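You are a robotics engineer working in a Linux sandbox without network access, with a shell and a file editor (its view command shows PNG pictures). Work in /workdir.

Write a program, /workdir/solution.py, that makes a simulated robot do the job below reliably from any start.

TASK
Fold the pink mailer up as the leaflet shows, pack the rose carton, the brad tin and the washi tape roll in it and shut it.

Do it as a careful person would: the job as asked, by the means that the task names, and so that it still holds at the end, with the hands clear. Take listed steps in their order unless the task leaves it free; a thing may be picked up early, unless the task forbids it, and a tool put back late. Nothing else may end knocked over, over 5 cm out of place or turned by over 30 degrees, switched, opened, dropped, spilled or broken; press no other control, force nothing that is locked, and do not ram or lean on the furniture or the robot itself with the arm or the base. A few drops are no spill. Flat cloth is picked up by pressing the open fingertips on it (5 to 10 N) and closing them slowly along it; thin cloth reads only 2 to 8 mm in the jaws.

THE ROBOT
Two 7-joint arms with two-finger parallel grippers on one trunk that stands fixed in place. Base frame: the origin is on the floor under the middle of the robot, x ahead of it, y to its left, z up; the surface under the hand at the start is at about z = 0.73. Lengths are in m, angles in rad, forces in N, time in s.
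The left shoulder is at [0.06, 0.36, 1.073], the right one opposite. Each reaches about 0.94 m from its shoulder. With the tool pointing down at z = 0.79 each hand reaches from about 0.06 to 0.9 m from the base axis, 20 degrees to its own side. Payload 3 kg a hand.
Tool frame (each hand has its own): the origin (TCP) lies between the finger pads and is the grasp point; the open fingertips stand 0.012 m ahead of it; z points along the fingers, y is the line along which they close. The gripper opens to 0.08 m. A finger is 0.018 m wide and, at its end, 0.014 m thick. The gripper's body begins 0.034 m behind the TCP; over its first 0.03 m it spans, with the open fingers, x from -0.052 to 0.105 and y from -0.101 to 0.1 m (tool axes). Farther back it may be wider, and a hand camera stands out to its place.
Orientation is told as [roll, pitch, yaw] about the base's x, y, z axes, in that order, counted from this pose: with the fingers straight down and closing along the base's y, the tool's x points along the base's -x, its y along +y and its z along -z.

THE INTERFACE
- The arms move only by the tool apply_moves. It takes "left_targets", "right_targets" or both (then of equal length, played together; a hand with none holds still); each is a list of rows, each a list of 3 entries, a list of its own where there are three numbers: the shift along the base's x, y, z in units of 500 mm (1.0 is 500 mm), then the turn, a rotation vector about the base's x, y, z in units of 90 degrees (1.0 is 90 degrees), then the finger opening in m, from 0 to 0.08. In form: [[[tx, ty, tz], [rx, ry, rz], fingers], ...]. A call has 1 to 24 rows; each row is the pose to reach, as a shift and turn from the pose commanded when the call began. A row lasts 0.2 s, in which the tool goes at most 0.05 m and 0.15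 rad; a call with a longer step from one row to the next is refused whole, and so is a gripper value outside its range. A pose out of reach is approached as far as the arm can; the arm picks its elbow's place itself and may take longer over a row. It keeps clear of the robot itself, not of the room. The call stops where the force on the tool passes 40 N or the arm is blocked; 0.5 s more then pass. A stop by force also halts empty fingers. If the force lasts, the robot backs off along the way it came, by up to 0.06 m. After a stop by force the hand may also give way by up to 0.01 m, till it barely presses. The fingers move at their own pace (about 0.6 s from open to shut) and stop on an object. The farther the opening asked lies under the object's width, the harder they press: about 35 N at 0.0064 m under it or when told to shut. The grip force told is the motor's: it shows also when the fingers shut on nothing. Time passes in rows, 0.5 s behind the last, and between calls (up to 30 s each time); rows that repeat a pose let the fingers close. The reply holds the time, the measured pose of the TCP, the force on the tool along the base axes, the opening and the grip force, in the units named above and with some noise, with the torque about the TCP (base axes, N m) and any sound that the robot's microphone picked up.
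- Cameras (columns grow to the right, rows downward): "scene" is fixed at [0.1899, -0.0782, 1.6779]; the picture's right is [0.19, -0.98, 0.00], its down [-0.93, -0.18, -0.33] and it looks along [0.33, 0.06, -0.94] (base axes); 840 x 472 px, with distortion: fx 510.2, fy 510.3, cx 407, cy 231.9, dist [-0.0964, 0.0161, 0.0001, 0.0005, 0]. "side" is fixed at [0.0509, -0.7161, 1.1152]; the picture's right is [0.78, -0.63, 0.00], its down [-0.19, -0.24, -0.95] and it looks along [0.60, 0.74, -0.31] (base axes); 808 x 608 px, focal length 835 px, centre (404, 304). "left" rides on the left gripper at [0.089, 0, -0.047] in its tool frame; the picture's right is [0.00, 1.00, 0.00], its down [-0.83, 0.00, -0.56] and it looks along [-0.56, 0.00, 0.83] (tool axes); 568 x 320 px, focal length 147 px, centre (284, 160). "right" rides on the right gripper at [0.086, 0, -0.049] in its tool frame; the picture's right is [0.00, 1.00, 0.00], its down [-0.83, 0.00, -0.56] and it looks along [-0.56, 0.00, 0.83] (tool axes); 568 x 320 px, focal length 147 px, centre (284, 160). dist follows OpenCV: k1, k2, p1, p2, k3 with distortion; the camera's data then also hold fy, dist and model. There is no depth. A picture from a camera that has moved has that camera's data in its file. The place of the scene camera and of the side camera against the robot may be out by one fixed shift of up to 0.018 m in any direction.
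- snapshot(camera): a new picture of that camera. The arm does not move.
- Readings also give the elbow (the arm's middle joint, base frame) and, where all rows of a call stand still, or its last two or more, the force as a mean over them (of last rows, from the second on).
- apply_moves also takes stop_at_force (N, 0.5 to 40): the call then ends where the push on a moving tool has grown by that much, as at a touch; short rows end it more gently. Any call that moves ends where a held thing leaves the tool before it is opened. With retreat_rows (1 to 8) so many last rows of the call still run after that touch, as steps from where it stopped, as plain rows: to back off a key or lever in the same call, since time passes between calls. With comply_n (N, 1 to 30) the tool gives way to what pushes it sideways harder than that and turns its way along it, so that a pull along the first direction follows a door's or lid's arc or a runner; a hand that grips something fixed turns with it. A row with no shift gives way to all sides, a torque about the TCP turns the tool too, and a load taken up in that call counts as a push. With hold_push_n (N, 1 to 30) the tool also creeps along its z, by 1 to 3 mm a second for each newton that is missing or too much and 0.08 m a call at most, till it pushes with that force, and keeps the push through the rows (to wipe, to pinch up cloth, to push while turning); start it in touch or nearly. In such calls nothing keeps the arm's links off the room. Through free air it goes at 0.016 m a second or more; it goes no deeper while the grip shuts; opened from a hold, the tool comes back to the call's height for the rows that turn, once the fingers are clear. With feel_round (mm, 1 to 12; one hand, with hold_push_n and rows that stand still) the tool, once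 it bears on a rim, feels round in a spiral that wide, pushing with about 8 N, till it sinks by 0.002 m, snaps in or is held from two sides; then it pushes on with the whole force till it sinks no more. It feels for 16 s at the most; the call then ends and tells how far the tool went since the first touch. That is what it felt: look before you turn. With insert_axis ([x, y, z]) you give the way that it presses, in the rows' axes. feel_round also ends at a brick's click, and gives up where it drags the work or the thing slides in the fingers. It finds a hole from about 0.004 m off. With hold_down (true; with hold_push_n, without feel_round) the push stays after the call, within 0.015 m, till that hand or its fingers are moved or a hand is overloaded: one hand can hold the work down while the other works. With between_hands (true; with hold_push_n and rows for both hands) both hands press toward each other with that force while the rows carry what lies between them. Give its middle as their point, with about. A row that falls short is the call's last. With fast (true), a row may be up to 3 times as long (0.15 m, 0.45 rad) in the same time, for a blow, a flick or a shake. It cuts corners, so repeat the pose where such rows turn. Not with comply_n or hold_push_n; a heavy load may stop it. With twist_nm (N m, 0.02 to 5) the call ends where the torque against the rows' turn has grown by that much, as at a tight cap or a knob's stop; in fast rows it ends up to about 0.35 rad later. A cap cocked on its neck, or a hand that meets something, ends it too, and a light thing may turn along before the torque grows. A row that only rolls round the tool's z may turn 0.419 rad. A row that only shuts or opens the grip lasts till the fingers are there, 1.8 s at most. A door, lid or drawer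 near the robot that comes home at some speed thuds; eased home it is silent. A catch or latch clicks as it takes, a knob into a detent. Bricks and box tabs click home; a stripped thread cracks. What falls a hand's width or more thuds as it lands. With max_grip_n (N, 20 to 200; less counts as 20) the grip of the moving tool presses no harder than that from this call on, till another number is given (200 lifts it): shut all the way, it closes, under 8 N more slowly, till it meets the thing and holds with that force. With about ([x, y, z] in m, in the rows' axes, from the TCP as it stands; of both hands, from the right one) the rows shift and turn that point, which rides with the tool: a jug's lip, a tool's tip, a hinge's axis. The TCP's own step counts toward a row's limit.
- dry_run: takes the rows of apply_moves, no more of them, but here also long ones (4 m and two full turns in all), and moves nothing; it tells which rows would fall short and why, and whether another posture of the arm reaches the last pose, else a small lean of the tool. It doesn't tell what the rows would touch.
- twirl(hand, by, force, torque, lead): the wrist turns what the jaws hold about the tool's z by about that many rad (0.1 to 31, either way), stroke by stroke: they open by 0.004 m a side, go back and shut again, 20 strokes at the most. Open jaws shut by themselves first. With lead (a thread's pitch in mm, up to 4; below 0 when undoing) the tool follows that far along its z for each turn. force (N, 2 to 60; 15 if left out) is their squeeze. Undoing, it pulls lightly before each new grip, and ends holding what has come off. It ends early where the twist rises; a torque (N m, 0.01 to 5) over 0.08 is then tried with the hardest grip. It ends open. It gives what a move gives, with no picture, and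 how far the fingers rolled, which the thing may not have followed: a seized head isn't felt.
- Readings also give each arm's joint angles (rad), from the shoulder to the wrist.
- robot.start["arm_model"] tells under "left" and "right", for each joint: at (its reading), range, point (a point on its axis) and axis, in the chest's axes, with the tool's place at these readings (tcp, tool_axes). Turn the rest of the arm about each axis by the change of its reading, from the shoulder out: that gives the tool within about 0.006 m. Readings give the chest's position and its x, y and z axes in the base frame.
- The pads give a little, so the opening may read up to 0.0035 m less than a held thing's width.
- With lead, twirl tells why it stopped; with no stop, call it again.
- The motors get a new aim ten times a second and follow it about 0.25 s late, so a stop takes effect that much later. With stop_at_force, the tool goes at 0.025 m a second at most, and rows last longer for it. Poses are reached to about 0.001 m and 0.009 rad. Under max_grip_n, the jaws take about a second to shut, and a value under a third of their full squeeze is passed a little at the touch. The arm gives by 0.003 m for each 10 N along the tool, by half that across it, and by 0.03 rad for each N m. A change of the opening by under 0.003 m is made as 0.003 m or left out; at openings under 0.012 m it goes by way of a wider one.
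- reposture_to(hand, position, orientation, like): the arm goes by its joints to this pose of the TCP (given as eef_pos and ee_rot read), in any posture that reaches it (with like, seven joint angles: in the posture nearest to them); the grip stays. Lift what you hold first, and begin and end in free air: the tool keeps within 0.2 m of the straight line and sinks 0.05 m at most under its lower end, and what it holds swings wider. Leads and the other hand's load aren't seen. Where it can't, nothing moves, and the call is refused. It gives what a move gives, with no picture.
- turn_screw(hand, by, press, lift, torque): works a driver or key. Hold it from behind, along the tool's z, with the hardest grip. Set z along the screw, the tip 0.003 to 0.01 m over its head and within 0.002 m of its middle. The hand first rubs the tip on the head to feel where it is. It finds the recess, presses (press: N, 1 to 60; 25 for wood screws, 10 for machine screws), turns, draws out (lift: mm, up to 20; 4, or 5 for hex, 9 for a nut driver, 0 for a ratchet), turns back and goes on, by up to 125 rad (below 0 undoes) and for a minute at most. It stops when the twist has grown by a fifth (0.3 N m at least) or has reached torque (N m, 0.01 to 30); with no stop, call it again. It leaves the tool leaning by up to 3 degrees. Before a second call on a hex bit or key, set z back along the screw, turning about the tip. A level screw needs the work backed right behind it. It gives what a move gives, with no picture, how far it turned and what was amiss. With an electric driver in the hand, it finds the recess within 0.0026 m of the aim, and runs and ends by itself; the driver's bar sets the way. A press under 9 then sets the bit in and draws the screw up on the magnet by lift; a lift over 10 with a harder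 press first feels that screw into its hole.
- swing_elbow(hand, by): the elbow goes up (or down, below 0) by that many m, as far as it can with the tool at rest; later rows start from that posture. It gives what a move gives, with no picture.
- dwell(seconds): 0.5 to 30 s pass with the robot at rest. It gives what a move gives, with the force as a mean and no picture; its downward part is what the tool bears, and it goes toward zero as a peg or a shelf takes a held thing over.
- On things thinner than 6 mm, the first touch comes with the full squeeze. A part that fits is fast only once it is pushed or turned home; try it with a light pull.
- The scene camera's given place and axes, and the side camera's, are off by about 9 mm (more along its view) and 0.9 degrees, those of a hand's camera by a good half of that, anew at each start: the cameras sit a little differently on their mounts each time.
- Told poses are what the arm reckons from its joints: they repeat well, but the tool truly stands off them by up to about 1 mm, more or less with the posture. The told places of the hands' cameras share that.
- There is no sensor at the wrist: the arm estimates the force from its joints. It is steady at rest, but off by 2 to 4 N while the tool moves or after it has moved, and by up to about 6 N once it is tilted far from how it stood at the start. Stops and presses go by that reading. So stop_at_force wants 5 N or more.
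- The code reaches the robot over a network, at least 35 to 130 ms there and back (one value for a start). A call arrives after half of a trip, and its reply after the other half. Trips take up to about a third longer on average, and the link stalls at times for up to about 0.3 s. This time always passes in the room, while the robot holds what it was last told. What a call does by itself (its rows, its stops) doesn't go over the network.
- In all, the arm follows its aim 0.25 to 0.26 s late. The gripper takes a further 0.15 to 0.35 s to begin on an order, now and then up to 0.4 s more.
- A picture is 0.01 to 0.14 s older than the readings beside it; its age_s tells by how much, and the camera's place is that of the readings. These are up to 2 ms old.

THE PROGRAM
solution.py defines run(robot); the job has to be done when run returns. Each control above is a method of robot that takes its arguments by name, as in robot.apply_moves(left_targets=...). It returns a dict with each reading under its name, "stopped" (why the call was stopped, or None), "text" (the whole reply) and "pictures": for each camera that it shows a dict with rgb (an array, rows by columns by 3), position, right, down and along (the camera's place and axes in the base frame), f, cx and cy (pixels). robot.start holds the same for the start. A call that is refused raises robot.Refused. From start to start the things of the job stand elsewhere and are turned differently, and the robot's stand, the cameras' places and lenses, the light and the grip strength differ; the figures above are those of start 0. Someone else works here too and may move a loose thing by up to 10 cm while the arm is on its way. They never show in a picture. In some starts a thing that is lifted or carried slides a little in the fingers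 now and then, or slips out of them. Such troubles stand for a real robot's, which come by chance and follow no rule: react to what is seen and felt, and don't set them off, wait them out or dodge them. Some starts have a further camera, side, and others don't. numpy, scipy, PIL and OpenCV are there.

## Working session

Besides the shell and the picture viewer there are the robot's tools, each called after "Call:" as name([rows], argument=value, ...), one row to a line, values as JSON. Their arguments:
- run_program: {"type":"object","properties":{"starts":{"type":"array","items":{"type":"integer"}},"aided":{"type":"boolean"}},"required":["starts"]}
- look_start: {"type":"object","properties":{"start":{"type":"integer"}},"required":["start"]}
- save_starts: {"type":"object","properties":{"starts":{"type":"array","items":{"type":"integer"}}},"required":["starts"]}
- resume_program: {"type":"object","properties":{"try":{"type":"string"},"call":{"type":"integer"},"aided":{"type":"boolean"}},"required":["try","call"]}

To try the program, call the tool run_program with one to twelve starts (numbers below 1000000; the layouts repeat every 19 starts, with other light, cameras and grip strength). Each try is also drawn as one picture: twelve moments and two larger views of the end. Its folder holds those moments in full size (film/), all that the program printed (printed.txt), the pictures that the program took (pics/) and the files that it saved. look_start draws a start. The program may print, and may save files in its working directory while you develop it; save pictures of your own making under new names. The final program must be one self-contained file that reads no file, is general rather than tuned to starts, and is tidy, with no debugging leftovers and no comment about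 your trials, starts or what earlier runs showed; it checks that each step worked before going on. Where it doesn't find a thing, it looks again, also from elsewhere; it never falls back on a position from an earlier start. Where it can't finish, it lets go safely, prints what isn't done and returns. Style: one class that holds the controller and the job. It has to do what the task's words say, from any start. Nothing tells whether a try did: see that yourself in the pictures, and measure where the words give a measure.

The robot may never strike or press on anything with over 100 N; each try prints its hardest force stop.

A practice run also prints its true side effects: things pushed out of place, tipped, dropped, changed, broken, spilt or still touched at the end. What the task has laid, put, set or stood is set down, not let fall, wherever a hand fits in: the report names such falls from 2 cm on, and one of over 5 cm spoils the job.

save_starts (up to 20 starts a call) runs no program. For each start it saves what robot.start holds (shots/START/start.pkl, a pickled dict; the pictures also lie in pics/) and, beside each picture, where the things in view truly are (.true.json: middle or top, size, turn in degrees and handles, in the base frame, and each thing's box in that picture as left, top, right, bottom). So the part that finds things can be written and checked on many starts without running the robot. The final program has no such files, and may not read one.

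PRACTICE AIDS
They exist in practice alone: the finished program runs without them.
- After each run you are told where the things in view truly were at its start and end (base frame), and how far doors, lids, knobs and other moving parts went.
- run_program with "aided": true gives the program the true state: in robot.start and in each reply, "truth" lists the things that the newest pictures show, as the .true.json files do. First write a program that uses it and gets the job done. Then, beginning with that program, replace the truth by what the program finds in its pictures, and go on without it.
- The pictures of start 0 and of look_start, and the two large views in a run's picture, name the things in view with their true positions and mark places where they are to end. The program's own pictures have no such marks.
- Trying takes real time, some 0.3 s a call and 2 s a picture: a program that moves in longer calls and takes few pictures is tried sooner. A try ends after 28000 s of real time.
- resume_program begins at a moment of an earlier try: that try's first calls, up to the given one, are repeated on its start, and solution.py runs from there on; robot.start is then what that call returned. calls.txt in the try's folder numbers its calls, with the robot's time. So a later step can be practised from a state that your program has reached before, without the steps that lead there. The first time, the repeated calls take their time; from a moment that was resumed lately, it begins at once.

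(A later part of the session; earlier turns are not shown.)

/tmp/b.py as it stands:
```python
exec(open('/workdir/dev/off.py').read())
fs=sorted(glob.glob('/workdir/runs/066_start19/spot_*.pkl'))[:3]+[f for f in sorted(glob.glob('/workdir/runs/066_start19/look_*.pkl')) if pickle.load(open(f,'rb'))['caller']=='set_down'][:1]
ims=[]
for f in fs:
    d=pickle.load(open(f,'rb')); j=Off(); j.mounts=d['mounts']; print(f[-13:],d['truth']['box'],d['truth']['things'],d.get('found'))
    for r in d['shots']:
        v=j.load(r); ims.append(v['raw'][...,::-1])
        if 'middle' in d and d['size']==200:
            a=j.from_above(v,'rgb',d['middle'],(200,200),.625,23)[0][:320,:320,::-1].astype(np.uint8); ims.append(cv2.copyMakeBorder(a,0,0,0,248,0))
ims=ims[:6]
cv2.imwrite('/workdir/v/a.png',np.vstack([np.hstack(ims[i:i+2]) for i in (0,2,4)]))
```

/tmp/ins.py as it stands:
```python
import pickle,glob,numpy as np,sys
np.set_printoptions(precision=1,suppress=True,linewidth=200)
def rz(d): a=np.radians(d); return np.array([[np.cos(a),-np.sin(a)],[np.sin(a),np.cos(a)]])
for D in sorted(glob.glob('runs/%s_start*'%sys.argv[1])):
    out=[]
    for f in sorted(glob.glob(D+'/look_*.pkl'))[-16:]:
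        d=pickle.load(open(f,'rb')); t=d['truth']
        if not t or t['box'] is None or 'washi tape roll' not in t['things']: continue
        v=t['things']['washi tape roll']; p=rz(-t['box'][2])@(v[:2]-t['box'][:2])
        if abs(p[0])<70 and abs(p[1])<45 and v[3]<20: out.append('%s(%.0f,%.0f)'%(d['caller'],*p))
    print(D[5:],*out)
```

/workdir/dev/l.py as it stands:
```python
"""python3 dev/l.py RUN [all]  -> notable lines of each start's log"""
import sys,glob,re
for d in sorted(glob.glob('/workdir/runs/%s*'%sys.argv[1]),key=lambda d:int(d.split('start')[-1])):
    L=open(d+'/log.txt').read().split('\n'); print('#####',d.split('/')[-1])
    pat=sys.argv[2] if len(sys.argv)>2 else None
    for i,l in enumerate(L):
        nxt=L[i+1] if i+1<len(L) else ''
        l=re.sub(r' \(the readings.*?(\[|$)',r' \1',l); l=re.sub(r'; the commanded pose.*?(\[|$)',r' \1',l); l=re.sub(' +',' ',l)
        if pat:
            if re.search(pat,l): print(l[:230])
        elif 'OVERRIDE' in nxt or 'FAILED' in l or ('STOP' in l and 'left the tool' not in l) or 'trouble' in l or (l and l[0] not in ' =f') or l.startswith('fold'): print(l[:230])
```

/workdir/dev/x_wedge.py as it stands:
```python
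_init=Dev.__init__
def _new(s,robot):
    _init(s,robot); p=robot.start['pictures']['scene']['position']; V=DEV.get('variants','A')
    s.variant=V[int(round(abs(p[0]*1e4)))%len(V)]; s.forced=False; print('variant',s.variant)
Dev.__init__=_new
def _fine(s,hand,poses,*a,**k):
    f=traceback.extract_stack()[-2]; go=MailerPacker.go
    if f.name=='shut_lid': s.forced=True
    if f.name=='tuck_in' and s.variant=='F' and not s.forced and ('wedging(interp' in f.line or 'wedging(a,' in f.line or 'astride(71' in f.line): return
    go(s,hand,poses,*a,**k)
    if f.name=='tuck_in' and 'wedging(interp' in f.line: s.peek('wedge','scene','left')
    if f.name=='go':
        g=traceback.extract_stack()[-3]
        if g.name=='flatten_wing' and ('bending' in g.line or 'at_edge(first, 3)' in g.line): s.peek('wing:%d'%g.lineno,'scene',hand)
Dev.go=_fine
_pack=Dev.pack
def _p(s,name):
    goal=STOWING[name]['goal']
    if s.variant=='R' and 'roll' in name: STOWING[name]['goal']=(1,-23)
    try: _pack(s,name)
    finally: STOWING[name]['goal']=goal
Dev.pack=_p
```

```bash
cd /workdir; rm -rf src_v9; cp -r src src_v9; python3 dev/l.py 078 'While|STOP(?!.*left the tool)|FAILED|thud|Not done|variant' | cut -c1-200; python3 /tmp/ins.py 078
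```

```text
##### 078_start100
variant A
##### 078_start109
variant R
##### 078_start112
variant R
##### 078_start116
variant F
##### 078_start117
variant A
 #47 STOP stopped in row 13 (right hand): the force on the tool passed its limit at 40 N [turn_blank:934 feel_table:804]
While trying to turn the blank: stopped in row 13 (right hand): the force on the tool passed its limit at 40 N 
##### 078_start136
variant R
##### 078_start160
variant R
While trying to pack the washi tape roll: stopped in row 10 (left hand): the held thing left the tool 
##### 078_start161
variant A
 #425 STOP stopped in row 2 (left hand): the force on the tool changed by as much as was asked [pack:1366 stow:1347 put_by:1334 lower:283]
While trying to pack the brad tin: stopped in row 5 (left hand): the held thing left the tool 
 #462 STOP stopped in row 3 (left hand): the force on the tool changed by as much as was asked [pack:1366 stow:1347 put_by:1334 lower:283]
While trying to pack the brad tin: stopped in row 5 (left hand): the held thing left the tool 
##### 078_start162
variant R
 #305 STOP stopped in row 14 (left hand): the force on the tool passed its limit at 40 N [roll_side_in:1183 _fine:1755]
##### 078_start164
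variant R
 #129 STOP stopped in row 4 (left hand): the force on the tool passed its limit at 40 N [raise_back:1049 let_up:823]
While trying to raise the back wall: stopped in row 4 (left hand): the force on the tool passed its limit at 40 N 
 #389 STOP stopped in row 4 (left hand): the force on the tool changed by as much as was asked [pack:1366 stow:1340 put_by:1334 lower:283]
##### 078_start166
variant F
##### 078_start167
variant A
 #66 STOP stopped in row 18 (right hand): the force on the tool passed its limit at 44 N [raise_front:969 _fine:1755]
While trying to raise the front wall: stopped in row 18 (right hand): the force on the tool passed its limit at 44 N 
078_start100 pack(3,-12) fold_flaps(2,-15) pin_box(2,-15) shut_lid(3,-16)
078_start109 pack(-1,-24) fold_flaps(-2,-28) pin_box(3,-15) shut_lid(3,-14)
078_start112 pack(0,-22) fold_flaps(0,-24) pin_box(4,-14) shut_lid(4,-12)
078_start116 pack(3,-13) fold_flaps(3,-17) pin_box(3,-17) shut_lid(3,-16) pin_box(3,-16) reopen_lid(4,-16) pin_box(4,-16) shut_lid(4,-15)
078_start117 pack(5,-13) fold_flaps(4,-17) pin_box(4,-17) shut_lid(5,-16)
078_start136 pack(-0,-21) fold_flaps(-0,-24) pin_box(-0,-24) shut_lid(-0,-23)
078_start160 pack(-0,-22) fold_flaps(-1,-25) pin_box(3,-14) shut_lid(3,-13)
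078_start161 pack(6,-14) fold_flaps(6,-18) pin_box(6,-18) shut_lid(6,-18)
078_start162 pack(1,-22) fold_flaps(2,-26) pin_box(6,-14) shut_lid(7,-14)
078_start164 pack(-0,-22) fold_flaps(-1,-27) pin_box(6,-15) shut_lid(6,-14)
078_start166 pack(4,-13) fold_flaps(4,-18) pin_box(4,-18) shut_lid(4,-17) pin_box(4,-17) reopen_lid(4,-17) pin_box(4,-17) shut_lid(4,-17)
078_start167 pack(6,-12) fold_flaps(4,-17) pin_box(4,-17) shut_lid(5,-16)
```

```bash
cd /workdir; for s in 160 161 162 164 166 167 100 109 116 117 112 136; do echo "#### $s"; awk '/fold the flaps/{f=1} f' runs/078_start$s/log.txt | grep -v "^==\|The mailer" | cut -c1-170; done | head -170
```

```text
#### 160
   peek wing:1423 #542 [ 0.8 -1.5  1. ] 0 lid -36 tuc 47 Rwin 34 [ 3. -1. -2.] [4. 1. 4.]
   peek wing:1428 #545 [ 0.8 -1.5  1. ] 0 lid -36 tuc 47 Rwin 95 [ 2. -0. -3.] [ 4. -2.  2.]
   peek wing:1423 #550 [-0.2  0.5 -1. ] 1 lid -36 tuc 47 Lwin 34 Rwin 172 [ 2. -3. -4.] [2. 0. 4.]
   peek wing:1428 #553 [-0.2  0.5 -1. ] 1 lid -35 tuc 47 Lwin 95 Rwin 172 [ 3.  0. -4.] [ 3. -1.  4.]
  #563 t=842 fold_flaps 0.5s q=0.74  [ 463. -168.  -90.]  moved [-2.2  1.5  0. ] err [ 0.5  1.  -0.6] | Lwin 92 Rwin 104 | Lwin 92+6 Rwin 104+5
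  #568 spot 200 roll err[0.3, -0.7, -0.0, 0.2] in[  1. -25.] carton err[0.3, -0.8, 0.0, 0.2] in[-36.  18.] tin err[0.9, 0.6, -0.0, 0.2] in[23. 23.]
  #586 t=878 pin_box 0.3s q=0.69  [ 463. -168.  -90.]  moved [-0.5 -1.   0.6] err [ 0.3  0.7 -0.4] |  | 
   peek wedge #598 [-1.3 -0.7 -0.6] 0 lid 55 tuc 111 Lwin 95 Rwin 103 [ 2. -5. 13.] [-3. -0.  2.]
  #621 t=928 shut_lid 0.4s q=0.74  [ 471. -168.  -91.]  moved [ 7.7 -0.7 -0.6] err [ 0.7  0.8 -0.2] | Lwin 92 Rwin 103 | Ltop 95-5 Linn 84+6
#### 161
   peek wing:1423 #563 [-0.4 -0.8  0.3] 0 lid -36 tuc 47 Rwin 34 [1. 2. 6.] [ 2.  0. -1.]
   peek wing:1428 #566 [-0.4  0.2  0.3] 0 lid -36 tuc 47 Rwin 94 [2. 3. 4.] [ 3. -5. -2.]
   peek wing:1423 #571 [-0.4  1.2 -0.7] 0 lid -36 tuc 47 Lwin 35 Rwin 172 [1. 2. 6.] [ 2. -3.  1.]
   peek wing:1428 #574 [ 0.6  1.2 -1.7] 0 lid -36 tuc 47 Lwin 97 Rwin 172 [2. 4. 5.] [ 3. -3. -1.]
  #584 t=842 fold_flaps 0.4s q=0.83  [ 463. -248.  -90.]  moved [-1.4  0.2  0.3] err [ 0.5 -0.3 -0.4] | Lwin 92 Rwin 104 | Lwin 92+5
  #589 spot 200 roll err[-0.5, 0.2, 0.0, 0.2] in[  6. -19.] carton err[-0.6, 0.2, -1.0, 0.2] in[-38.  16.] tin err[0.6, 0.9, -0.0, 0.2] in[23. 22.]
  #598 t=860 pin_box 0.3s q=0.74  [ 463. -248.  -90.]  moved [-0.5  0.3  0.4] err [ 0.6 -0.8 -0.4] |  | 
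   peek wedge #609 [-0.6  0.8  0.4] 0 lid 55 tuc 109 Lwin 104 Rwin 103 [ 1.  3. 19.] [-1. -1.  4.]
  #631 t=909 shut_lid 0.5s q=0.74  [ 470. -247.  -89.]  moved [6.4 1.8 1.4] err [ 0.2 -0.9 -0.1] | Lwin 92 Rwin 103 | Ltop 95-5 Linn 84+6
#### 162
   peek wing:1423 #499 [-1.3  0.7 -0.2] 0 lid -36 tuc 47 Rwin 34 [-1. -2. -2.] [-0. -2. -1.]
   peek wing:1428 #502 [-1.3  1.7 -0.2] 0 lid -36 tuc 47 Rwin 93 [-0.  0. -2.] [ 1. -5.  0.]
   peek wing:1423 #507 [-0.3  2.7 -1.2] 0 lid -36 tuc 47 Lwin 34 Rwin 172 [-1. -0. -1.] [-0. -2.  1.]
   peek wing:1428 #510 [ 0.7  2.7 -1.2] 0 lid -36 tuc 47 Lwin 99 Rwin 172 [-1.  1. -1.] [-0. -4.  1.]
  #520 t=748 fold_flaps 0.5s q=0.81  [464. -66. -89.]  moved [-2.3 -0.3  0.8] err [ 0.8 -0.3 -0.2] | Lwin 92 Rwin 104 | 
  #525 spot 200 roll err[0.4, -0.3, 0.0, 0.2] in[  2. -26.] carton err[0.4, -0.9, -2.0, 0.2] in[-37.  17.] tin err[1.3, 0.0, 0.0, 0.2] in[23. 26.]
  #543 t=784 pin_box 1.6s q=0.63  [464. -66. -89.]  moved [-0.8  0.3  0.2] err [0.8 0.  0.1] |  | 
   peek wedge #554 [-1.8 -0.  -0.1] 0 lid 55 tuc 113 Lwin 96 Rwin 103 [ 0. -1. 14.] [-4. -0.  4.]
  #576 t=833 shut_lid 0.5s q=0.73  [466. -66. -88.]  moved [ 1.2 -0.   0.9] err [ 0.7 -0.8 -0.5] | Lwin 92 Rwin 103 | Lout 90-4 Ltop 95-5 Linn 84+6
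#### 164
   peek wing:1423 #511 [ 0.2 -1.5  0.2] 0 lid -36 tuc 46 Rwin 34 [0. 1. 3.] [ 3. -3.  0.]
   peek wing:1428 #514 [ 0.2 -0.5  0.2] 0 lid -36 tuc 46 Rwin 97 [-1.  2.  2.] [ 1. -6.  0.]
   peek wing:1423 #519 [ 0.2  0.5 -1.8] 1 lid -36 tuc 46 Lwin 35 Rwin 172 [-0. -1.  1.] [ 2. -4.  3.]
   peek wing:1428 #522 [ 0.2  0.5 -1.8] 1 lid -36 tuc 46 Lwin 97 Rwin 172 [ 0.  1. -0.] [ 1. -5.  1.]
  #532 t=773 fold_flaps 0.5s q=0.80  [ 464. -106.  -90.]  moved [-0.8  2.5  0.2] err [-0.1 -0.5 -0.4] | Lwin 101 Rwin 104 | 
  #537 spot 200 roll err[0.6, -0.6, -0.0, 0.2] in[ -1. -26.] carton err[-0.3, -0.7, 0.0, 0.2] in[-38.  19.] tin err[1.0, 0.7, -0.0, 0.2] in[22. 23.]
  #555 t=808 pin_box 0.3s q=0.73  [ 464. -106.  -90.]  moved [0.1 0.5 0.4] err [-0.  -0.7 -0.4] |  | 
   peek wedge #568 [0.  0.7 0.4] 0 lid 56 tuc 109 Lwin 101 Rwin 103 [ 1. -2. 18.] [-3. -2.  3.]
  #591 t=859 shut_lid 0.4s q=0.74  [ 469. -106.  -92.]  moved [ 5.   0.7 -1.6] err [ 0.4 -1.1  0.3] | Lwin 101 Rwin 103 | Ltop 95-5 Linn 84+6
#### 166
   peek wing:1423 #505 [ 1.1 -0.7  1.3] 0 lid -36 tuc 47 Rwin 34 [2. 1. 3.] [-0.  3.  1.]
   peek wing:1428 #508 [ 0.1 -0.7  1.3] 0 lid -35 tuc 47 Rwin 92 [1. 2. 3.] [1. 1. 1.]
   peek wing:1423 #513 [ 0.1  1.3 -0.7] 1 lid -36 tuc 47 Lwin 34 Rwin 172 [1. 2. 3.] [0. 2. 2.]
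   peek wing:1428 #516 [ 1.1  2.3 -1.7] 1 lid -36 tuc 47 Lwin 99 Rwin 172 [1. 4. 3.] [1. 1. 2.]
  #526 t=755 fold_flaps 0.5s q=0.71  [ 463. -101.  -91.]  moved [-1.9  2.3 -0.7] err [0.2 0.7 0. ] | Lwin 92 Rwin 104 | 
  #531 spot 200 roll err[-0.1, 0.6, 0.0, 0.2] in[  4. -18.] carton err[-0.3, -0.5, 0.0, 0.2] in[-37.  18.] tin err[1.0, 0.5, 0.0, 0.2] in[23. 23.]
  #540 t=772 pin_box 0.3s q=0.78  [ 463. -101.  -91.]  moved [-0.2 -0.7 -0. ] err [ 0.  -0.6  0.5] |  | 
  #569 t=812 shut_lid 0.5s q=0.79  [ 455. -100.  -87.]  moved [-8.   1.6  3.5] err [ 0.7 -0.   0. ] | tuc 34 Lwin 92 Rwin 103 | Ltop 95-5 Linn 84+6
  #576 t=822 pin_box 0.2s q=0.80  [ 455. -100.  -87.]  moved [-0.7  0.  -0. ] err [ 1.3 -0.2  0.2] |  | Ltop 95-5 Linn 84+6
  #594 t=850 reopen_lid 0.4s q=0.73  [ 455. -100.  -86.]  moved [-1.3  0.2  0.8] err [ 0.1 -0.4 -0.4] | tuc 40 Lwin 92 Rwin 103 | Ltop 95-5 Linn 84+6 Rwin 103+4
  #601 t=861 pin_box 0.3s q=0.79  [ 455. -100.  -86.]  moved [-0.1  0.4  0.4] err [ 0.  -0.1 -0.4] |  | Ltop 95-5 Linn 84+6
   peek wedge #613 [-0.   0.1 -0.6] 0 lid 56 tuc 109 Lwin 97 Rwin 103 [ 2. -1. 17.] [-5.  2.  1.]
  #635 t=909 shut_lid 0.4s q=0.75  [ 461. -100.  -89.]  moved [ 6.   0.1 -2.6] err [ 1.1 -0.8 -0.4] | Lwin 92 Rwin 103 | Lout 90-4 Ltop 95-5 Linn 84+6
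#### 167
   peek wing:1423 #522 [ 0.2 -0.1  1. ] 0 lid -36 tuc 47 Rwin 34 [ 0.  2. -2.] [-3.  0. -2.]
   peek wing:1428 #525 [ 0.2 -0.1  1. ] 0 lid -36 tuc 47 Rwin 92 [ 0.  2. -2.] [-4. -3. -3.]
   peek wing:1423 #530 [ 0.2  1.9 -1. ] 1 lid -35 tuc 46 Lwin 34 Rwin 172 [ 2.  2. -2.] [-4. -0.  0.]
   peek wing:1428 #533 [ 0.2  1.9 -2. ] 1 lid -36 tuc 46 Lwin 98 Rwin 172 [ 0.  5. -1.] [-4. -2. -0.]
  #543 t=812 fold_flaps 0.5s q=0.77  [ 464. -252.  -91.]  moved [-1.8  2.9 -1. ] err [ 0.8 -2.4  0.3] | Lwin 91 Rwin 104 | 
  #548 spot 200 roll err[0.5, -1.1, -0.0, 0.2] in[  3. -17.] carton err[0.2, -1.3, 0.0, 0.2] in[-39.  18.] tin err[0.4, -0.2, -0.0, 0.2] in[22. 23.]
  #557 t=831 pin_box 0.3s q=0.68  [ 464. -252.  -91.]  moved [-0.8  2.4 -0.3] err [ 0.7 -1.9  0.4] |  | 
   peek wedge #570 [-0.7  1.9 -0.4] 0 lid 55 tuc 109 Lwin 103 Rwin 103 [-0.  4. 16.] [-6.  1.  3.]
  #593 t=886 shut_lid 0.5s q=0.76  [ 472. -252.  -90.]  moved [7.3 1.9 0.6] err [ 0.9 -2.4 -0. ] | Lwin 91 Rwin 103 | Ltop 95-5 Linn 84+6
#### 100
   peek wing:1423 #493 [ 0.4 -0.9  1.1] 0 lid -36 tuc 47 Rwin 34 [2. 1. 1.] [ 4. -2.  1.]
   peek wing:1428 #496 [ 0.4 -0.9  1.1] 0 lid -36 tuc 47 Rwin 96 [3. 2. 0.] [ 2. -3.  1.]
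   peek wing:1423 #501 [ 0.4  2.1 -1.9] 0 lid -36 tuc 47 Lwin 34 Rwin 172 [ 2. -0. -3.] [ 4. -2.  1.]
   peek wing:1428 #504 [ 0.4  2.1 -1.9] 1 lid -36 tuc 47 Lwin 98 Rwin 172 [ 1.  2. -3.] [ 3. -3.  1.]
  #514 t=748 fold_flaps 0.5s q=0.81  [461. -61. -91.]  moved [-3.6  2.1 -0.9] err [ 1.6  1.3 -0.4] | Lwin 94 Rwin 104 | 
  #519 spot 200 roll err[-0.6, -0.1, -0.0, 0.2] in[  4. -17.] carton err[-0.6, -0.1, 1.0, 0.2] in[-37.  19.] tin err[0.9, 1.1, -0.0, 0.2] in[23. 24.]
  #528 t=764 pin_box 1.4s q=0.64  [461. -61. -91.]  moved [-1.6 -1.3  0.4] err [ 2.2  0.5 -0.3] |  | 
   peek wedge #540 [-2.2  0.5  0.3] 0 lid 54 tuc 114 Lwin 100 Rwin 103 [ 0. -3. 17.] [-3. -2.  2.]
  #562 t=815 shut_lid 0.5s q=0.79  [463. -61. -90.]  moved [-0.2 -0.5  1.3] err [ 1.4  0.8 -0.1] | Lwin 93 Rwin 103 | Ltop 95-5 Linn 84+6
#### 109
   peek wing:1423 #497 [ 0.7 -1.3  0.5] 0 lid -36 tuc 47 Rwin 34 [0. 0. 2.] [-2.  3.  0.]
   peek wing:1428 #500 [ 0.7 -1.3  0.5] 0 lid -36 tuc 47 Rwin 95 [1. 0. 1.] [-4. -2. -2.]
   peek wing:1423 #505 [ 0.7  0.7 -1.5] 1 lid -36 tuc 47 Lwin 34 Rwin 172 [-2. -1.  1.] [-3.  1. -0.]
   peek wing:1428 #508 [ 0.7  0.7 -1.5] 1 lid -36 tuc 47 Lwin 95 Rwin 172 [-1.  1.  0.] [-3. -0. -1.]
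  #518 t=741 fold_flaps 0.5s q=0.76  [ 465. -106.  -91.]  moved [-0.3  1.7 -0.5] err [-0.6  1.9 -0.4] | Lwin 91 Rwin 104 | Lwin 91+4
  #523 spot 200 roll err[0.3, 0.1, 0.0, 0.2] in[  0. -27.] carton err[0.1, -0.0, 0.0, 0.2] in[-38.  16.] tin err[0.1, 1.1, 0.0, 0.2] in[21. 24.]
  #541 t=776 pin_box 0.3s q=0.87  [ 465. -106.  -91.]  moved [ 0.6 -1.9  0.4] err [-0.4  1.9 -0.3] |  | 
   peek wedge #551 [-0.6 -1.9  0.3] 0 lid 55 tuc 109 Lwin 91 Rwin 103 [-1. -2. 14.] [-3.  2.  4.]
  #573 t=823 shut_lid 0.5s q=0.77  [ 472. -106.  -92.]  moved [ 7.4 -1.9 -0.7] err [-0.4  2.   0.4] | Lwin 91 Rwin 103 | Ltop 95-5 Linn 84+6
#### 116
   peek wing:1423 #499 [-0.6 -2.2  0.3] 0 lid -36 tuc 47 Rwin 34 [4. 0. 0.] [ 0. -0. -1.]
   peek wing:1428 #502 [ 0.4 -1.2  0.3] 0 lid -36 tuc 47 Rwin 97 [5. 2. 0.] [-0. -4. -1.]
   peek wing:1423 #507 [-0.6  0.8 -1.7] 0 lid -36 tuc 47 Lwin 34 Rwin 172 [ 3.  1. -2.] [ 1. -2. -0.]
   peek wing:1428 #510 [ 0.4  1.8 -2.7] 0 lid -36 tuc 47 Lwin 96 Rwin 172 [ 3.  3. -1.] [ 2. -2. -2.]
  #520 t=753 fold_flaps 0.5s q=0.74  [461. -59. -90.]  moved [-3.6 -0.2  0.3] err [ 1.3  1.1 -0.2] | Lwin 92 Rwin 104 | Rwin 104+4
  #525 spot 200 roll err[0.8, 0.4, -0.0, 0.2] in[  4. -18.] carton err[1.3, 0.5, -1.0, 0.2] in[-38.  17.] tin err[1.5, 1.2, -0.0, 0.2] in[22. 24.]
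  #534 t=771 pin_box 0.3s q=0.74  [461. -59. -90.]  moved [-1.3 -1.1  0.2] err [1.5 0.1 0. ] |  | 
  #562 t=810 shut_lid 0.5s q=0.84  [446. -59. -87.]  moved [-16.5  -0.1   3. ] err [ 1.3  1.  -0. ] | tuc 35 Lwin 92 Rwin 103 | Ltop 95-5 Linn 84+6
  #569 t=820 pin_box 0.3s q=0.91  [446. -59. -87.]  moved [-1.3 -1.   0. ] err [1.7 0.9 0. ] |  | Ltop 95-5 Linn 84+6
  #587 t=847 reopen_lid 0.4s q=0.78  [446. -58. -87.]  moved [-1.7  0.1 -0. ] err [ 1.2 -0.6  0.3] | tuc 40 Lwin 92 Rwin 103 | Lwin 92+7 Ltop 95-5 Linn 84+6 Rwin 103+7
  #594 t=858 pin_box 1.5s q=0.59  [446. -58. -87.]  moved [-1.2  0.6 -0.3] err [1.2 0.  0.2] |  | Lwin 92+7 Ltop 95-5 Linn 84+6
   peek wedge #605 [-1.2 -0.  -0.2] 0 lid 55 tuc 113 Lwin 97 Rwin 103 [ 2.  0. 14.] [-4. -3.  6.]
  #628 t=908 shut_lid 0.5s q=0.74  [453. -57. -88.]  moved [ 5.8  1.  -1.2] err [ 1.3 -1.4  0.1] | Lwin 92 Rwin 103 | Lwin 92+7 Ltop 95-5 Linn 84+6
#### 117
   peek wing:1423 #525 [ 1.3 -1.7  0.9] 0 lid -36 tuc 47 Rwin 34 [-0.  2. -1.] [-1.  0.  2.]
   peek wing:1428 #528 [ 1.3 -0.7  0.9] 0 lid -36 tuc 47 Rwin 94 [ 0.  3. -1.] [ 1. -4.  1.]
   peek wing:1423 #533 [ 0.3  0.3 -1.1] 1 lid -36 tuc 47 Lwin 34 Rwin 172 [-1.  2. -2.] [-2. -1.  1.]
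   peek wing:1428 #536 [ 1.3  0.3 -1.1] 1 lid -36 tuc 47 Lwin 97 Rwin 172 [-1.  5. -2.] [-1. -2.  0.]
  #546 t=774 fold_flaps 0.4s q=0.87  [ 466. -204.  -90.]  moved [ 0.3 -0.7 -0.1] err [ 0.7 -0.7  0.1] | Lwin 92 Rwin 104 | 
  #551 spot 200 roll err[-0.1, -0.8, -0.0, 0.2] in[  4. -18.] carton err[0.2, -1.1, -1.0, 0.2] in[-38.  16.] tin err[1.0, 0.1, -0.0, 0.2] in[22. 23.]
  #560 t=791 pin_box 0.3s q=0.72  [ 466. -204.  -90.]  moved [-0.7  0.7 -0.1] err [ 0.8 -1.2  0.3] |  | 
   peek wedge #571 [-0.8  1.2 -0.3] 0 lid 55 tuc 110 Lwin 100 Rwin 103 [-2.  3. 12.] [-2.  1.  6.]
  #593 t=838 shut_lid 0.5s q=0.74  [ 472. -203.  -92.]  moved [ 5.2  2.2 -2.3] err [ 1.4 -1.6  0.5] | Lwin 91 Rwin 103 | Ltop 95-5 Linn 84+6
#### 112
   peek wing:1423 #498 [-0.7 -0.8  1.1] 0 lid -36 tuc 47 Rwin 34 [-1.  1.  2.] [1. 1. 1.]
   peek wing:1428 #501 [ 0.3 -0.8  1.1] 0 lid -36 tuc 47 Rwin 96 [-0.  0.  1.] [-0. -2.  2.]
   peek wing:1423 #506 [-0.7  1.2 -1.9] 1 lid -35 tuc 47 Lwin 34 Rwin 172 [-2. -1. -2.] [ 0. -0.  3.]
   peek wing:1428 #509 [-0.7  1.2 -1.9] 1 lid -35 tuc 47 Lwin 96 Rwin 172 [-2.  2. -1.] [-1. -1.  3.]
  #519 t=735 fold_flaps 0.5s q=0.76  [ 463. -110.  -90.]  moved [-1.7 -0.8  0.1] err [ 0.3  1.1 -0.1] | Lwin 92 Rwin 104 | Lwin 92+11 Rwin 104+5
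  #524 spot 200 roll err[-0.2, -1.4, 0.0, 0.2] in[  3. -25.] carton err[-0.7, -1.3, -1.0, 0.2] in[-35.  18.] tin err[0.7, -0.1, 0.0, 0.2] in[23. 25.]
  #542 t=769 pin_box 0.3s q=0.70  [ 463. -110.  -90.]  moved [-0.3 -1.1  0.1] err [-0.5 -1.9 -0.2] |  | tuc 47+34
   peek wedge #553 [0.5 1.9 0.2] 0 lid 56 tuc 111 Lwin 104 Rwin 103 [-2. -1. 12.] [-2.  1.  4.]
  #576 t=816 shut_lid 0.5s q=0.76  [ 468. -110.  -90.]  moved [5.5 1.9 0.2] err [-0.2  1.  -0. ] | Lwin 92 Rwin 103 | Ltop 95-5 Linn 84+6
#### 136
   peek wing:1423 #504 [-0.1 -3.2  2.3] 0 lid -36 tuc 47 Rwin 34 [-0.  2.  7.] [-2.  2. -3.]
   peek wing:1428 #507 [ 0.9 -3.2  2.3] 0 lid -36 tuc 47 Lwin -2 Rwin 95 [0. 2. 6.] [-0. -1. -4.]
   peek wing:1423 #512 [-1.1 -0.2 -0.7] 1 lid -36 tuc 47 Lwin 34 Rwin 172 [-1.  2.  2.] [-3.  2. -0.]
   peek wing:1428 #515 [-1.1 -0.2 -0.7] 1 lid -36 tuc 47 Lwin 97 Rwin 172 [0. 3. 2.] [-3.  1. -2.]
  #525 t=778 fold_flaps 0.4s q=0.79  [ 466. -203.  -90.]  moved [-2.1  0.8 -0.7] err [ 0.6  0.1 -0.1] | Lwin 93 Rwin 104 | Lwin 93+4
  #530 spot 200 roll err[3.0, 0.4, -0.0, 0.2] in[ -0. -22.] carton err[2.1, -0.7, 0.0, 0.2] in[-37.  20.] tin err[3.0, 0.7, -0.0, 0.2] in[22. 27.]
  #539 t=796 pin_box 0.3s q=0.85  [ 466. -203.  -90.]  moved [-0.6 -0.1  0.1] err [ 0.3 -0.6  0.2] |  | tuc 47-5
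   peek wedge #552 [-1.3  0.6 -0.2] 0 lid 55 tuc 108 Lwin 100 Rwin 103 [ 0.  0. 17.] [-4.  1.  3.]
  #574 t=847 shut_lid 0.4s q=0.74  [ 471. -201.  -92.]  moved [ 4.7  2.6 -2.2] err [ 1.  -0.8 -0.2] | Lwin 93 Rwin 103 | Ltop 95-5 Linn 84+6
```

```bash
cd /workdir; ls; wc -l src/*.py; diff -rq src src_v9; awk 'length>120' src/*.py | head; cat dev/b.py
```

```text
dev
pics
runs
shots
solution.py
src
src_v1
src_v2
src_v3
src_v4
src_v5
src_v6
src_v7
src_v8
src_v9
start0
v
  163 src/1_geometry.py
  191 src/2_control.py
  362 src/3_vision.py
   66 src/4_things.py
  423 src/5_fold.py
  328 src/6_shut.py
   88 src/7_run.py
 1621 total
"""python3 dev/b.py [final | aided override norecover until=... state=GLOB[,GLOB] extra=FILE]"""
import sys, glob, base64, pickle, zlib, json, os
import numpy as np
src=''.join(open(f).read()+('\n' if i<6 else '') for i,f in enumerate(sorted(glob.glob('/workdir/src/[1-7]*.py'))))
src=src.replace('\n\n\n\nclass','\n\n\nclass').replace('\n\n\n    # ---','\n\n    # ---')
if sys.argv[1:]!=['final']:
    D={}
    for a in sys.argv[1:]:
        k,_,v=a.partition('='); D[k]=v or True
    if 'state' in D:
        S=[]
        for g in D['state'].split(','):
            for f in sorted(glob.glob('/workdir/runs/'+g)):
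                st=pickle.load(open(f,'rb')); d=os.path.dirname(f); n=d.split('start')[-1]
                if st.get('obstacles') is not None and len(st['obstacles'])==2: st['obstacles']=(st['obstacles'][0],st['obstacles'][1][0,0],0)
                key=json.load(open(sorted(glob.glob('/workdir/runs/*_start%s/pics/*_scene.json'%n))[0]))['position']
                print('resume at',f[14:]); S.append((key,base64.b64encode(zlib.compress(pickle.dumps(st))).decode()))
        D['state']=S
    src+='\n\nDEV = %r\n'%D+open('/workdir/dev/hook.py').read()
    if 'extra' in D: src+='\n'+open('/workdir/'+D['extra']).read()
open('/workdir/solution.py','w').write(src)
compile(src,'solution.py','exec')
```

```bash
cd /workdir; python3 dev/b.py final; wc -l solution.py; sed -n 1,360p solution.py
```

```text
1623 solution.py
"""Fold the pink mailer as its leaflet shows, pack three things in it and shut it.

Lengths are in mm and angles in degrees. The world frame is the robot's base frame with z = 0 on the table.
The box frame has its origin under the middle of the mailer's floor, X to its right and Y toward its lid.
A pose is a tuple of the TCP's place, the tool's axes and the opening of the jaws.
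"""
import re
from collections import Counter
from contextlib import suppress

import cv2
import numpy as np
from scipy.spatial.transform import Rotation

TABLE_HEIGHT = 0.73
ATTEMPTS = 6
CELL = 1.5
GLOW = .3
TABLE_TINT = (.005, 0, -.05)
HANDS = ('left', 'right')
CAMERAS = ('left', 'right', 'scene')
SIDES = {-1: 'left', 1: 'right'}
WINGS = ('left wing', 'right wing')
DOWN = np.diag([-1., 1., -1.])
FLIP_X, FLIP_Y = np.diag([-1., 1., 1.]), np.diag([1., -1., 1.])
interp = np.interp


def vec(*values):
    return np.array(values, float)


def sin(degrees):
    return np.sin(np.radians(degrees))


def cos(degrees):
    return np.cos(np.radians(degrees))


def about(axis, degrees):
    cross = np.array([[0, -axis[2], axis[1]], [axis[2], 0, -axis[0]], [-axis[1], axis[0], 0]])
    return np.eye(3) + sin(degrees) * cross + (1 - cos(degrees)) * cross @ cross


def rx(degrees):
    return about((1, 0, 0), degrees)


def ry(degrees):
    return about((0, 1, 0), degrees)


def rz(degrees):
    return about((0, 0, 1), degrees)


def turn_between(start, end):
    """The rotation vector, in rad, from one orientation to another."""
    return Rotation.from_matrix(end @ start.T).as_rotvec()


def wrap(degrees, period=360):
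    return (degrees + period / 2) % period - period / 2


def sweep(start, end, step):
    """Evenly spaced values after start, up to end."""
    return list(np.linspace(start, end, int(abs(end - start) / step) + 2)[1:])


def touching(point, axes, spot, opening):
    """The pose that puts a spot of the hand, given in the tool frame, on a point."""
    return vec(*point) - axes @ vec(*spot), axes, opening


def shifted(pose, x=0., y=0., z=0.):
    return pose[0] + vec(x, y, z), pose[1], pose[2]


def drawn_back(pose, distance):
    return pose[0] - distance * pose[1][:, 2], pose[1], pose[2]


def settling(pose, depth):
    """Poses that come down to a surface ever more slowly, and end so far under it."""
    return [shifted(pose, z=height) for height in [40, 22, 12, 7, 4] + sweep(4, -depth, .8)]


def jaws(pose, *openings):
    """The same pose with each of these openings."""
    return [(pose[0], pose[1], opening) for opening in openings]


def cut_pattern():
    """Each panel of the flat blank: its parent, a point on its crease, the way it extends, and its outline."""
    def flip(outline, x, y=1):
        return [(a * x, b * y) for a, b in outline]

    ear = [(80, 54), (126.3, 54.5), (126.3, 86), (102, 101.8), (80, 101.8)]
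    wing = [(72, 108), (85, 112), (97, 120), (107, 132), (115, 150), (115, 181.5), (72, 198)]
    tuck = [(68, 204), (68, 232), (62, 244), (50, 250)]
    inner = [(143, 48), (194, 46), (194, 8), (197, 8)]
    panels = {
        'floor': (None, None, None, [(-83.2, -51.5), (83.2, -51.5), (83.2, 51.5), (-83.2, 51.5)]),
        'front': ('floor', (0, -51.5), (0, -1), [(-80, -51.5), (-80, -104), (80, -104), (80, -51.5)]),
        'back': ('floor', (0, 51.5), (0, 1), [(-80, 51.5), (-80, 104.4), (80, 104.4), (80, 51.5)]),
        'lid': ('back', (0, 104.4), (0, 1), [(-72, 104.4), (-72, 204), (72, 204), (72, 104.4)]),
        'tuck': ('lid', (0, 204), (0, 1), tuck + flip(tuck, -1)[::-1]),
    }
    for side, name in SIDES.items():
        for part, parent, crease, outline in (
                ('front ear', 'front', 80, flip(ear, 1, -1)),
                ('back ear', 'back', 80, ear),
                ('wing', 'lid', 72, wing),
                ('outer', 'floor', 83.2, [(83.2, -52), (136.2, -52), (136.2, 52), (83.2, 52)]),
                ('top', f'{name} outer', 136.2, [(136.2, -50), (143, -49), (143, 49), (136.2, 50)]),
                ('inner', f'{name} top', 143, inner + flip(inner, 1, -1)[::-1])):
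            panels[f'{name} {part}'] = (parent, (side * crease, 0), (side, 0), flip(outline, side))
    return panels


PANELS = cut_pattern()
CARD, BOARD = 3., 6.
SIDE_CHAIN = (53, 6.8, 51)
LID_CHAIN = (53, 99.6, 46)
THINGS = {'rose carton': (54, 40), 'brad tin': (44, 44), 'washi tape roll': (44, 44)}
# Where each thing comes down in the box, where it is slid to, and the offset and tilt of the grip on it.
STOWING = {
    'rose carton': {'over': (-21, 14), 'goal': (-23, 20), 'grip': (-8, 8)},
    'brad tin': {'over': (22, 16), 'goal': (23, 26), 'grip': (-3, 8)},
    'washi tape roll': {'over': (4, -23), 'goal': (5, -14), 'grip': (-5, 0)},
}


def panel_frames(folds):
    """For each panel, the rotation and shift that take it from the flat blank to these fold angles."""
    frames = {'floor': (np.eye(3), np.zeros(3))}
    for name, (parent, crease, way, _) in PANELS.items():
        if parent:
            turn, pivot = about((way[1], -way[0], 0), folds.get(name, 0)), vec(*crease, CARD / 2)
            axes, shift = frames[parent]
            frames[name] = (axes @ turn, shift + axes @ (pivot - turn @ pivot))
    return frames


def on_panel(name, folds, point):
    axes, shift = panel_frames(folds)[name]
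    return axes @ vec(*point) + shift


def chain_end(lengths, angles, tilt=90, below=0., squeeze=0.):
    """Where a fingertip bears on the end of a chain of panels, as (outward, up) from the chain's first crease.

    The finger leans by tilt; its tip lies so far below the card's end and presses into it by squeeze."""
    point, heading = vec(0, CARD / 2), 0
    for length, angle in zip(lengths, angles):
        heading += angle
        point = point + length * vec(cos(heading), sin(heading))
    along, finger = vec(cos(heading), sin(heading)), max(heading, 90 - tilt)
    return point + CARD / 2 * vec(along[1], -along[0]) - below * vec(cos(finger), sin(finger)) - squeeze * along


class MailerPacker:
    """Drives both arms, keeps track of the mailer in the cameras, and does the job step by step."""

    def __init__(self, robot):
        self.robot = robot
        self.reading = robot.start
        self.arms = robot.start['arm_model']
        self.chest = vec(*robot.start['chest position'])
        self.aim = {hand: self.measured(hand) for hand in HANDS}
        self.mounts = {camera: np.zeros(6) for camera in CAMERAS}
        self.gains = {}
        self.box = None
        self.folds = {name: 0. for name in PANELS if name != 'floor'}
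        self.holder = None
        self.grip_box = None
        self.grip_angle = None
        self.anchor = None
        self.pressing = None
        self.clicked = False
        self.laden = False
        self.swept = set()
        self.locked = set()
        self.lid_home = False
        self.obstacles = None
        self.board = None
        self.things = {}
        self.packed = set()
        self.pattern, self.rim = self.sample_pattern()

    # ------------------------------------------------------------------ arm control

    def measured(self, hand):
        place = (vec(*self.reading[f'{hand}_eef_pos']) - vec(0, 0, TABLE_HEIGHT)) * 1000
        axes = Rotation.from_euler('xyz', self.reading[f'{hand}_ee_rot']).as_matrix() @ DOWN
        return place, axes, self.reading[f'{hand}_opening'] * 1000

    def force(self, hand):
        return vec(*self.reading[f'{hand}_ft_force'])

    def relax(self, *hands):
        """Note that these hands are now told to stay where they are."""
        for hand in hands:
            self.aim[hand] = self.measured(hand)[:2] + self.aim[hand][2:]

    def world(self, pose, side=1, box=None):
        """A pose in the box frame, mirrored for the box's left side, in the world frame."""
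        x, y, yaw = self.box if box is None else box
        place, axes, opening = pose
        if side < 0:
            place, axes = FLIP_X @ place, FLIP_X @ axes @ FLIP_Y
        return vec(x, y, 0) + rz(yaw) @ place, rz(yaw) @ axes, opening

    def plan_rows(self, paths, step, turn_step):
        """Cut the hands' paths into rows that are short enough."""
        rows, last = [], {hand: self.aim[hand] for hand in paths}
        for poses in zip(*paths.values()):
            goal = dict(zip(paths, poses))
            turns = {hand: turn_between(last[hand][1], goal[hand][1]) for hand in paths}
            count = max(int(max(np.linalg.norm(goal[hand][0] - last[hand][0]) / step,
                                np.degrees(np.linalg.norm(turns[hand])) / turn_step)) + 1 for hand in paths)
            for share in np.arange(1, count + 1) / count:
                rows.append({hand: (last[hand][0] + share * (goal[hand][0] - last[hand][0]),
                                    Rotation.from_rotvec(share * turns[hand]).as_matrix() @ last[hand][1],
                                    goal[hand][2]) for hand in paths})
            last = goal
        return rows

    def move(self, paths, step=45, turn_step=8, leeway=16, **options):
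        """Take one or both hands through lists of world poses. Raises where an arm is stopped or falls short."""
        rows, resumed = self.plan_rows(paths, step, turn_step), 0
        while rows:
            batch = rows[:-(-len(rows) // -(-len(rows) // 24))]
            targets = {f'{hand}_targets': [
                [((row[hand][0] - self.aim[hand][0]) / 500).tolist(),
                 (turn_between(self.aim[hand][1], row[hand][1]) / (np.pi / 2)).tolist(),
                 float(np.clip(row[hand][2], 0, 80)) / 1000] for row in batch] for hand in batch[0]}
            self.reading = self.robot.apply_moves(**targets, **options)
            self.aim.update(batch[-1])
            self.clicked |= 'click' in self.reading['text']
            stopped = self.reading['stopped']
            if not stopped:
                rows = rows[len(batch):]
                if any(np.linalg.norm(self.measured(hand)[0] - self.aim[hand][0]) > leeway for hand in batch[0]):
                    raise RuntimeError('an arm fell short of its aim')
                continue
            wanted = dict(self.aim)
            self.relax(*HANDS)
            row = re.search(r'row (\d+)', stopped)
            rest = rows[int(row.group(1)) - 1 if row else len(batch) - 1:]
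            # Card that slides out from between the pads ends a call, and so does a jolt to a hand that bears down.
            slid = 'left the tool' in stopped and not self.laden
            jolted = f'({self.pressing} hand): the force' in stopped and all(
                hand != self.pressing and np.linalg.norm(self.aim[hand][0] - rest[0][hand][0]) < 8 for hand in rest[0])
            resumed += 1 if slid else 3
            if not (slid or jolted) or resumed > 10:
                raise RuntimeError(stopped)
            if jolted:
                self.bear_down(self.pressing, self.aim[self.pressing][2])
            hands = [hand for hand in HANDS if hand != self.pressing]
            rows = self.plan_rows({hand: [r.get(hand, wanted[hand]) for r in rest] for hand in hands}, step, turn_step)

    def go(self, hand, poses, side=1, **options):
        """Take one hand through poses in the box frame."""
        self.move({hand: [self.world(pose, side) for pose in poses]}, **options)

    def lift(self, hand, height, **options):
        self.move({hand: [shifted(self.aim[hand], z=height)]}, **options)

    def creep(self, hand, step, wanted, count):
        """Repeat a small step till the hand reads this force against it. Tells whether it does."""
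        against = -step / np.linalg.norm(step)
        for _ in range(count):
            if self.force(hand) @ against < wanted:
                self.move({hand: [shifted(self.aim[hand], *step)]})
        return self.force(hand) @ against >= wanted

    def lower(self, hand, pose):
        """Go down gently to a world pose, and tell how far above it something stopped the hand."""
        with suppress(RuntimeError):
            self.move({hand: [pose]}, step=5, stop_at_force=8)
        return self.aim[hand][0][2] - pose[0][2]

    def press_down(self, hand, wanted, reach, step=1.):
        return self.creep(hand, vec(0, 0, -step), wanted, int(reach / step))

    def bear_down(self, hand, opening):
        """Let a hand push down by itself, and keep that push while the other hand works."""
        self.pressing = hand
        self.move({hand: jaws(self.aim[hand], opening) * 7}, hold_push_n=14, hold_down=True)

    def arm_at(self, hand, joints):
        """The TCP, the tool's axes, and a point and the axis of each joint, at these joint angles."""
        model = self.arms[hand]
        turn, shift, points, axes = np.eye(3), self.chest.copy(), [], []
        for point, axis, angle in zip(np.array(model['point']), np.array(model['axis']), joints - model['at']):
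            axis = axis / np.linalg.norm(axis)
            points.append(turn @ point + shift)
            axes.append(turn @ axis)
            joint = about(axis, np.degrees(angle))
            shift, turn = shift + turn @ (point - joint @ point), turn @ joint
        tool = Rotation.from_matrix(np.transpose(model['tool_axes'])).as_matrix()
        return turn @ model['tcp'] + shift, turn @ tool, np.array(points), np.array(axes)

    def elbow_swing(self, hand, joints):
        """How far the elbow is swung outward from above the line from shoulder to wrist."""
        points = self.arm_at(hand, joints)[2]
        line = (points[5] - points[0]) / np.linalg.norm(points[5] - points[0])
        up = vec(0, 0, 1) - line * line[2]
        out = np.cross(up, line) * (1 if hand == 'left' else -1)
        return np.degrees(np.arctan2((points[3] - points[0]) @ out, (points[3] - points[0]) @ up))

    def joints_for(self, hand, place, axes, swing):
        """Joint angles for a TCP pose in the base frame, with the elbow swung out, found from a plain posture."""
        joints = vec(.1, .4, 0, 2.2, 0, .6, 0)
        first_place, first_axes = self.arm_at(hand, joints)[:2]
        first_swing, turn = self.elbow_swing(hand, joints), turn_between(first_axes, axes)
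        for share in np.arange(1, 9) / 8:
            goal_place = first_place + share * (place - first_place)
            goal_axes = Rotation.from_rotvec(share * turn).as_matrix() @ first_axes
            goal_swing = first_swing + min(1, 2 * share) * (swing - first_swing)
            for _ in range(25):
                tcp, tool, points, hinges = self.arm_at(hand, joints)
                now = self.elbow_swing(hand, joints)
                error = np.r_[goal_place - tcp, .3 * turn_between(tool, goal_axes), .003 * (goal_swing - now)]
                if np.linalg.norm(error) < (3e-4 if share == 1 else 5e-3):
                    break
                slope = [30 * (self.elbow_swing(hand, joints + 1e-4 * unit) - now) for unit in np.eye(7)[:4]]
                jacobian = np.vstack([np.cross(hinges, tcp - points).T, .3 * hinges.T, slope + [0, 0, 0]])
                change = jacobian.T @ np.linalg.solve(jacobian @ jacobian.T + 1e-4 * np.eye(7), error)
                joints = joints + change * min(1, .3 / np.abs(change).max())
        middle = np.mean(self.arms[hand]['range'][6])
        joints[6] = middle + wrap(joints[6] - middle, 2 * np.pi)
        return joints

    def swing_to(self, hand, pose, swing=45):
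        """Go through free air to a world pose, with the elbow out so that the forearms keep apart."""
        place = pose[0] / 1000 + vec(0, 0, TABLE_HEIGHT)
        try:
            self.reading = self.robot.reposture_to(
                hand=hand, position=place.tolist(),
                orientation=Rotation.from_matrix(pose[1] @ DOWN).as_euler('xyz').tolist(),
                like=self.joints_for(hand, place, pose[1], swing).tolist())
        except self.robot.Refused:
            self.move({hand: [pose]}, step=30)
            return
        self.relax(hand)
        if self.reading['stopped']:
            self.relax(*HANDS)
            raise RuntimeError(self.reading['stopped'])
        self.move({hand: [pose]})

    # ------------------------------------------------------------------ pictures

    def picture(self, camera):
        """A new picture, with its camera's place, colour maps, and a mask of what the hands leave in view."""
        shot = self.robot.snapshot(camera=camera)['pictures'][camera]
        view = {
```

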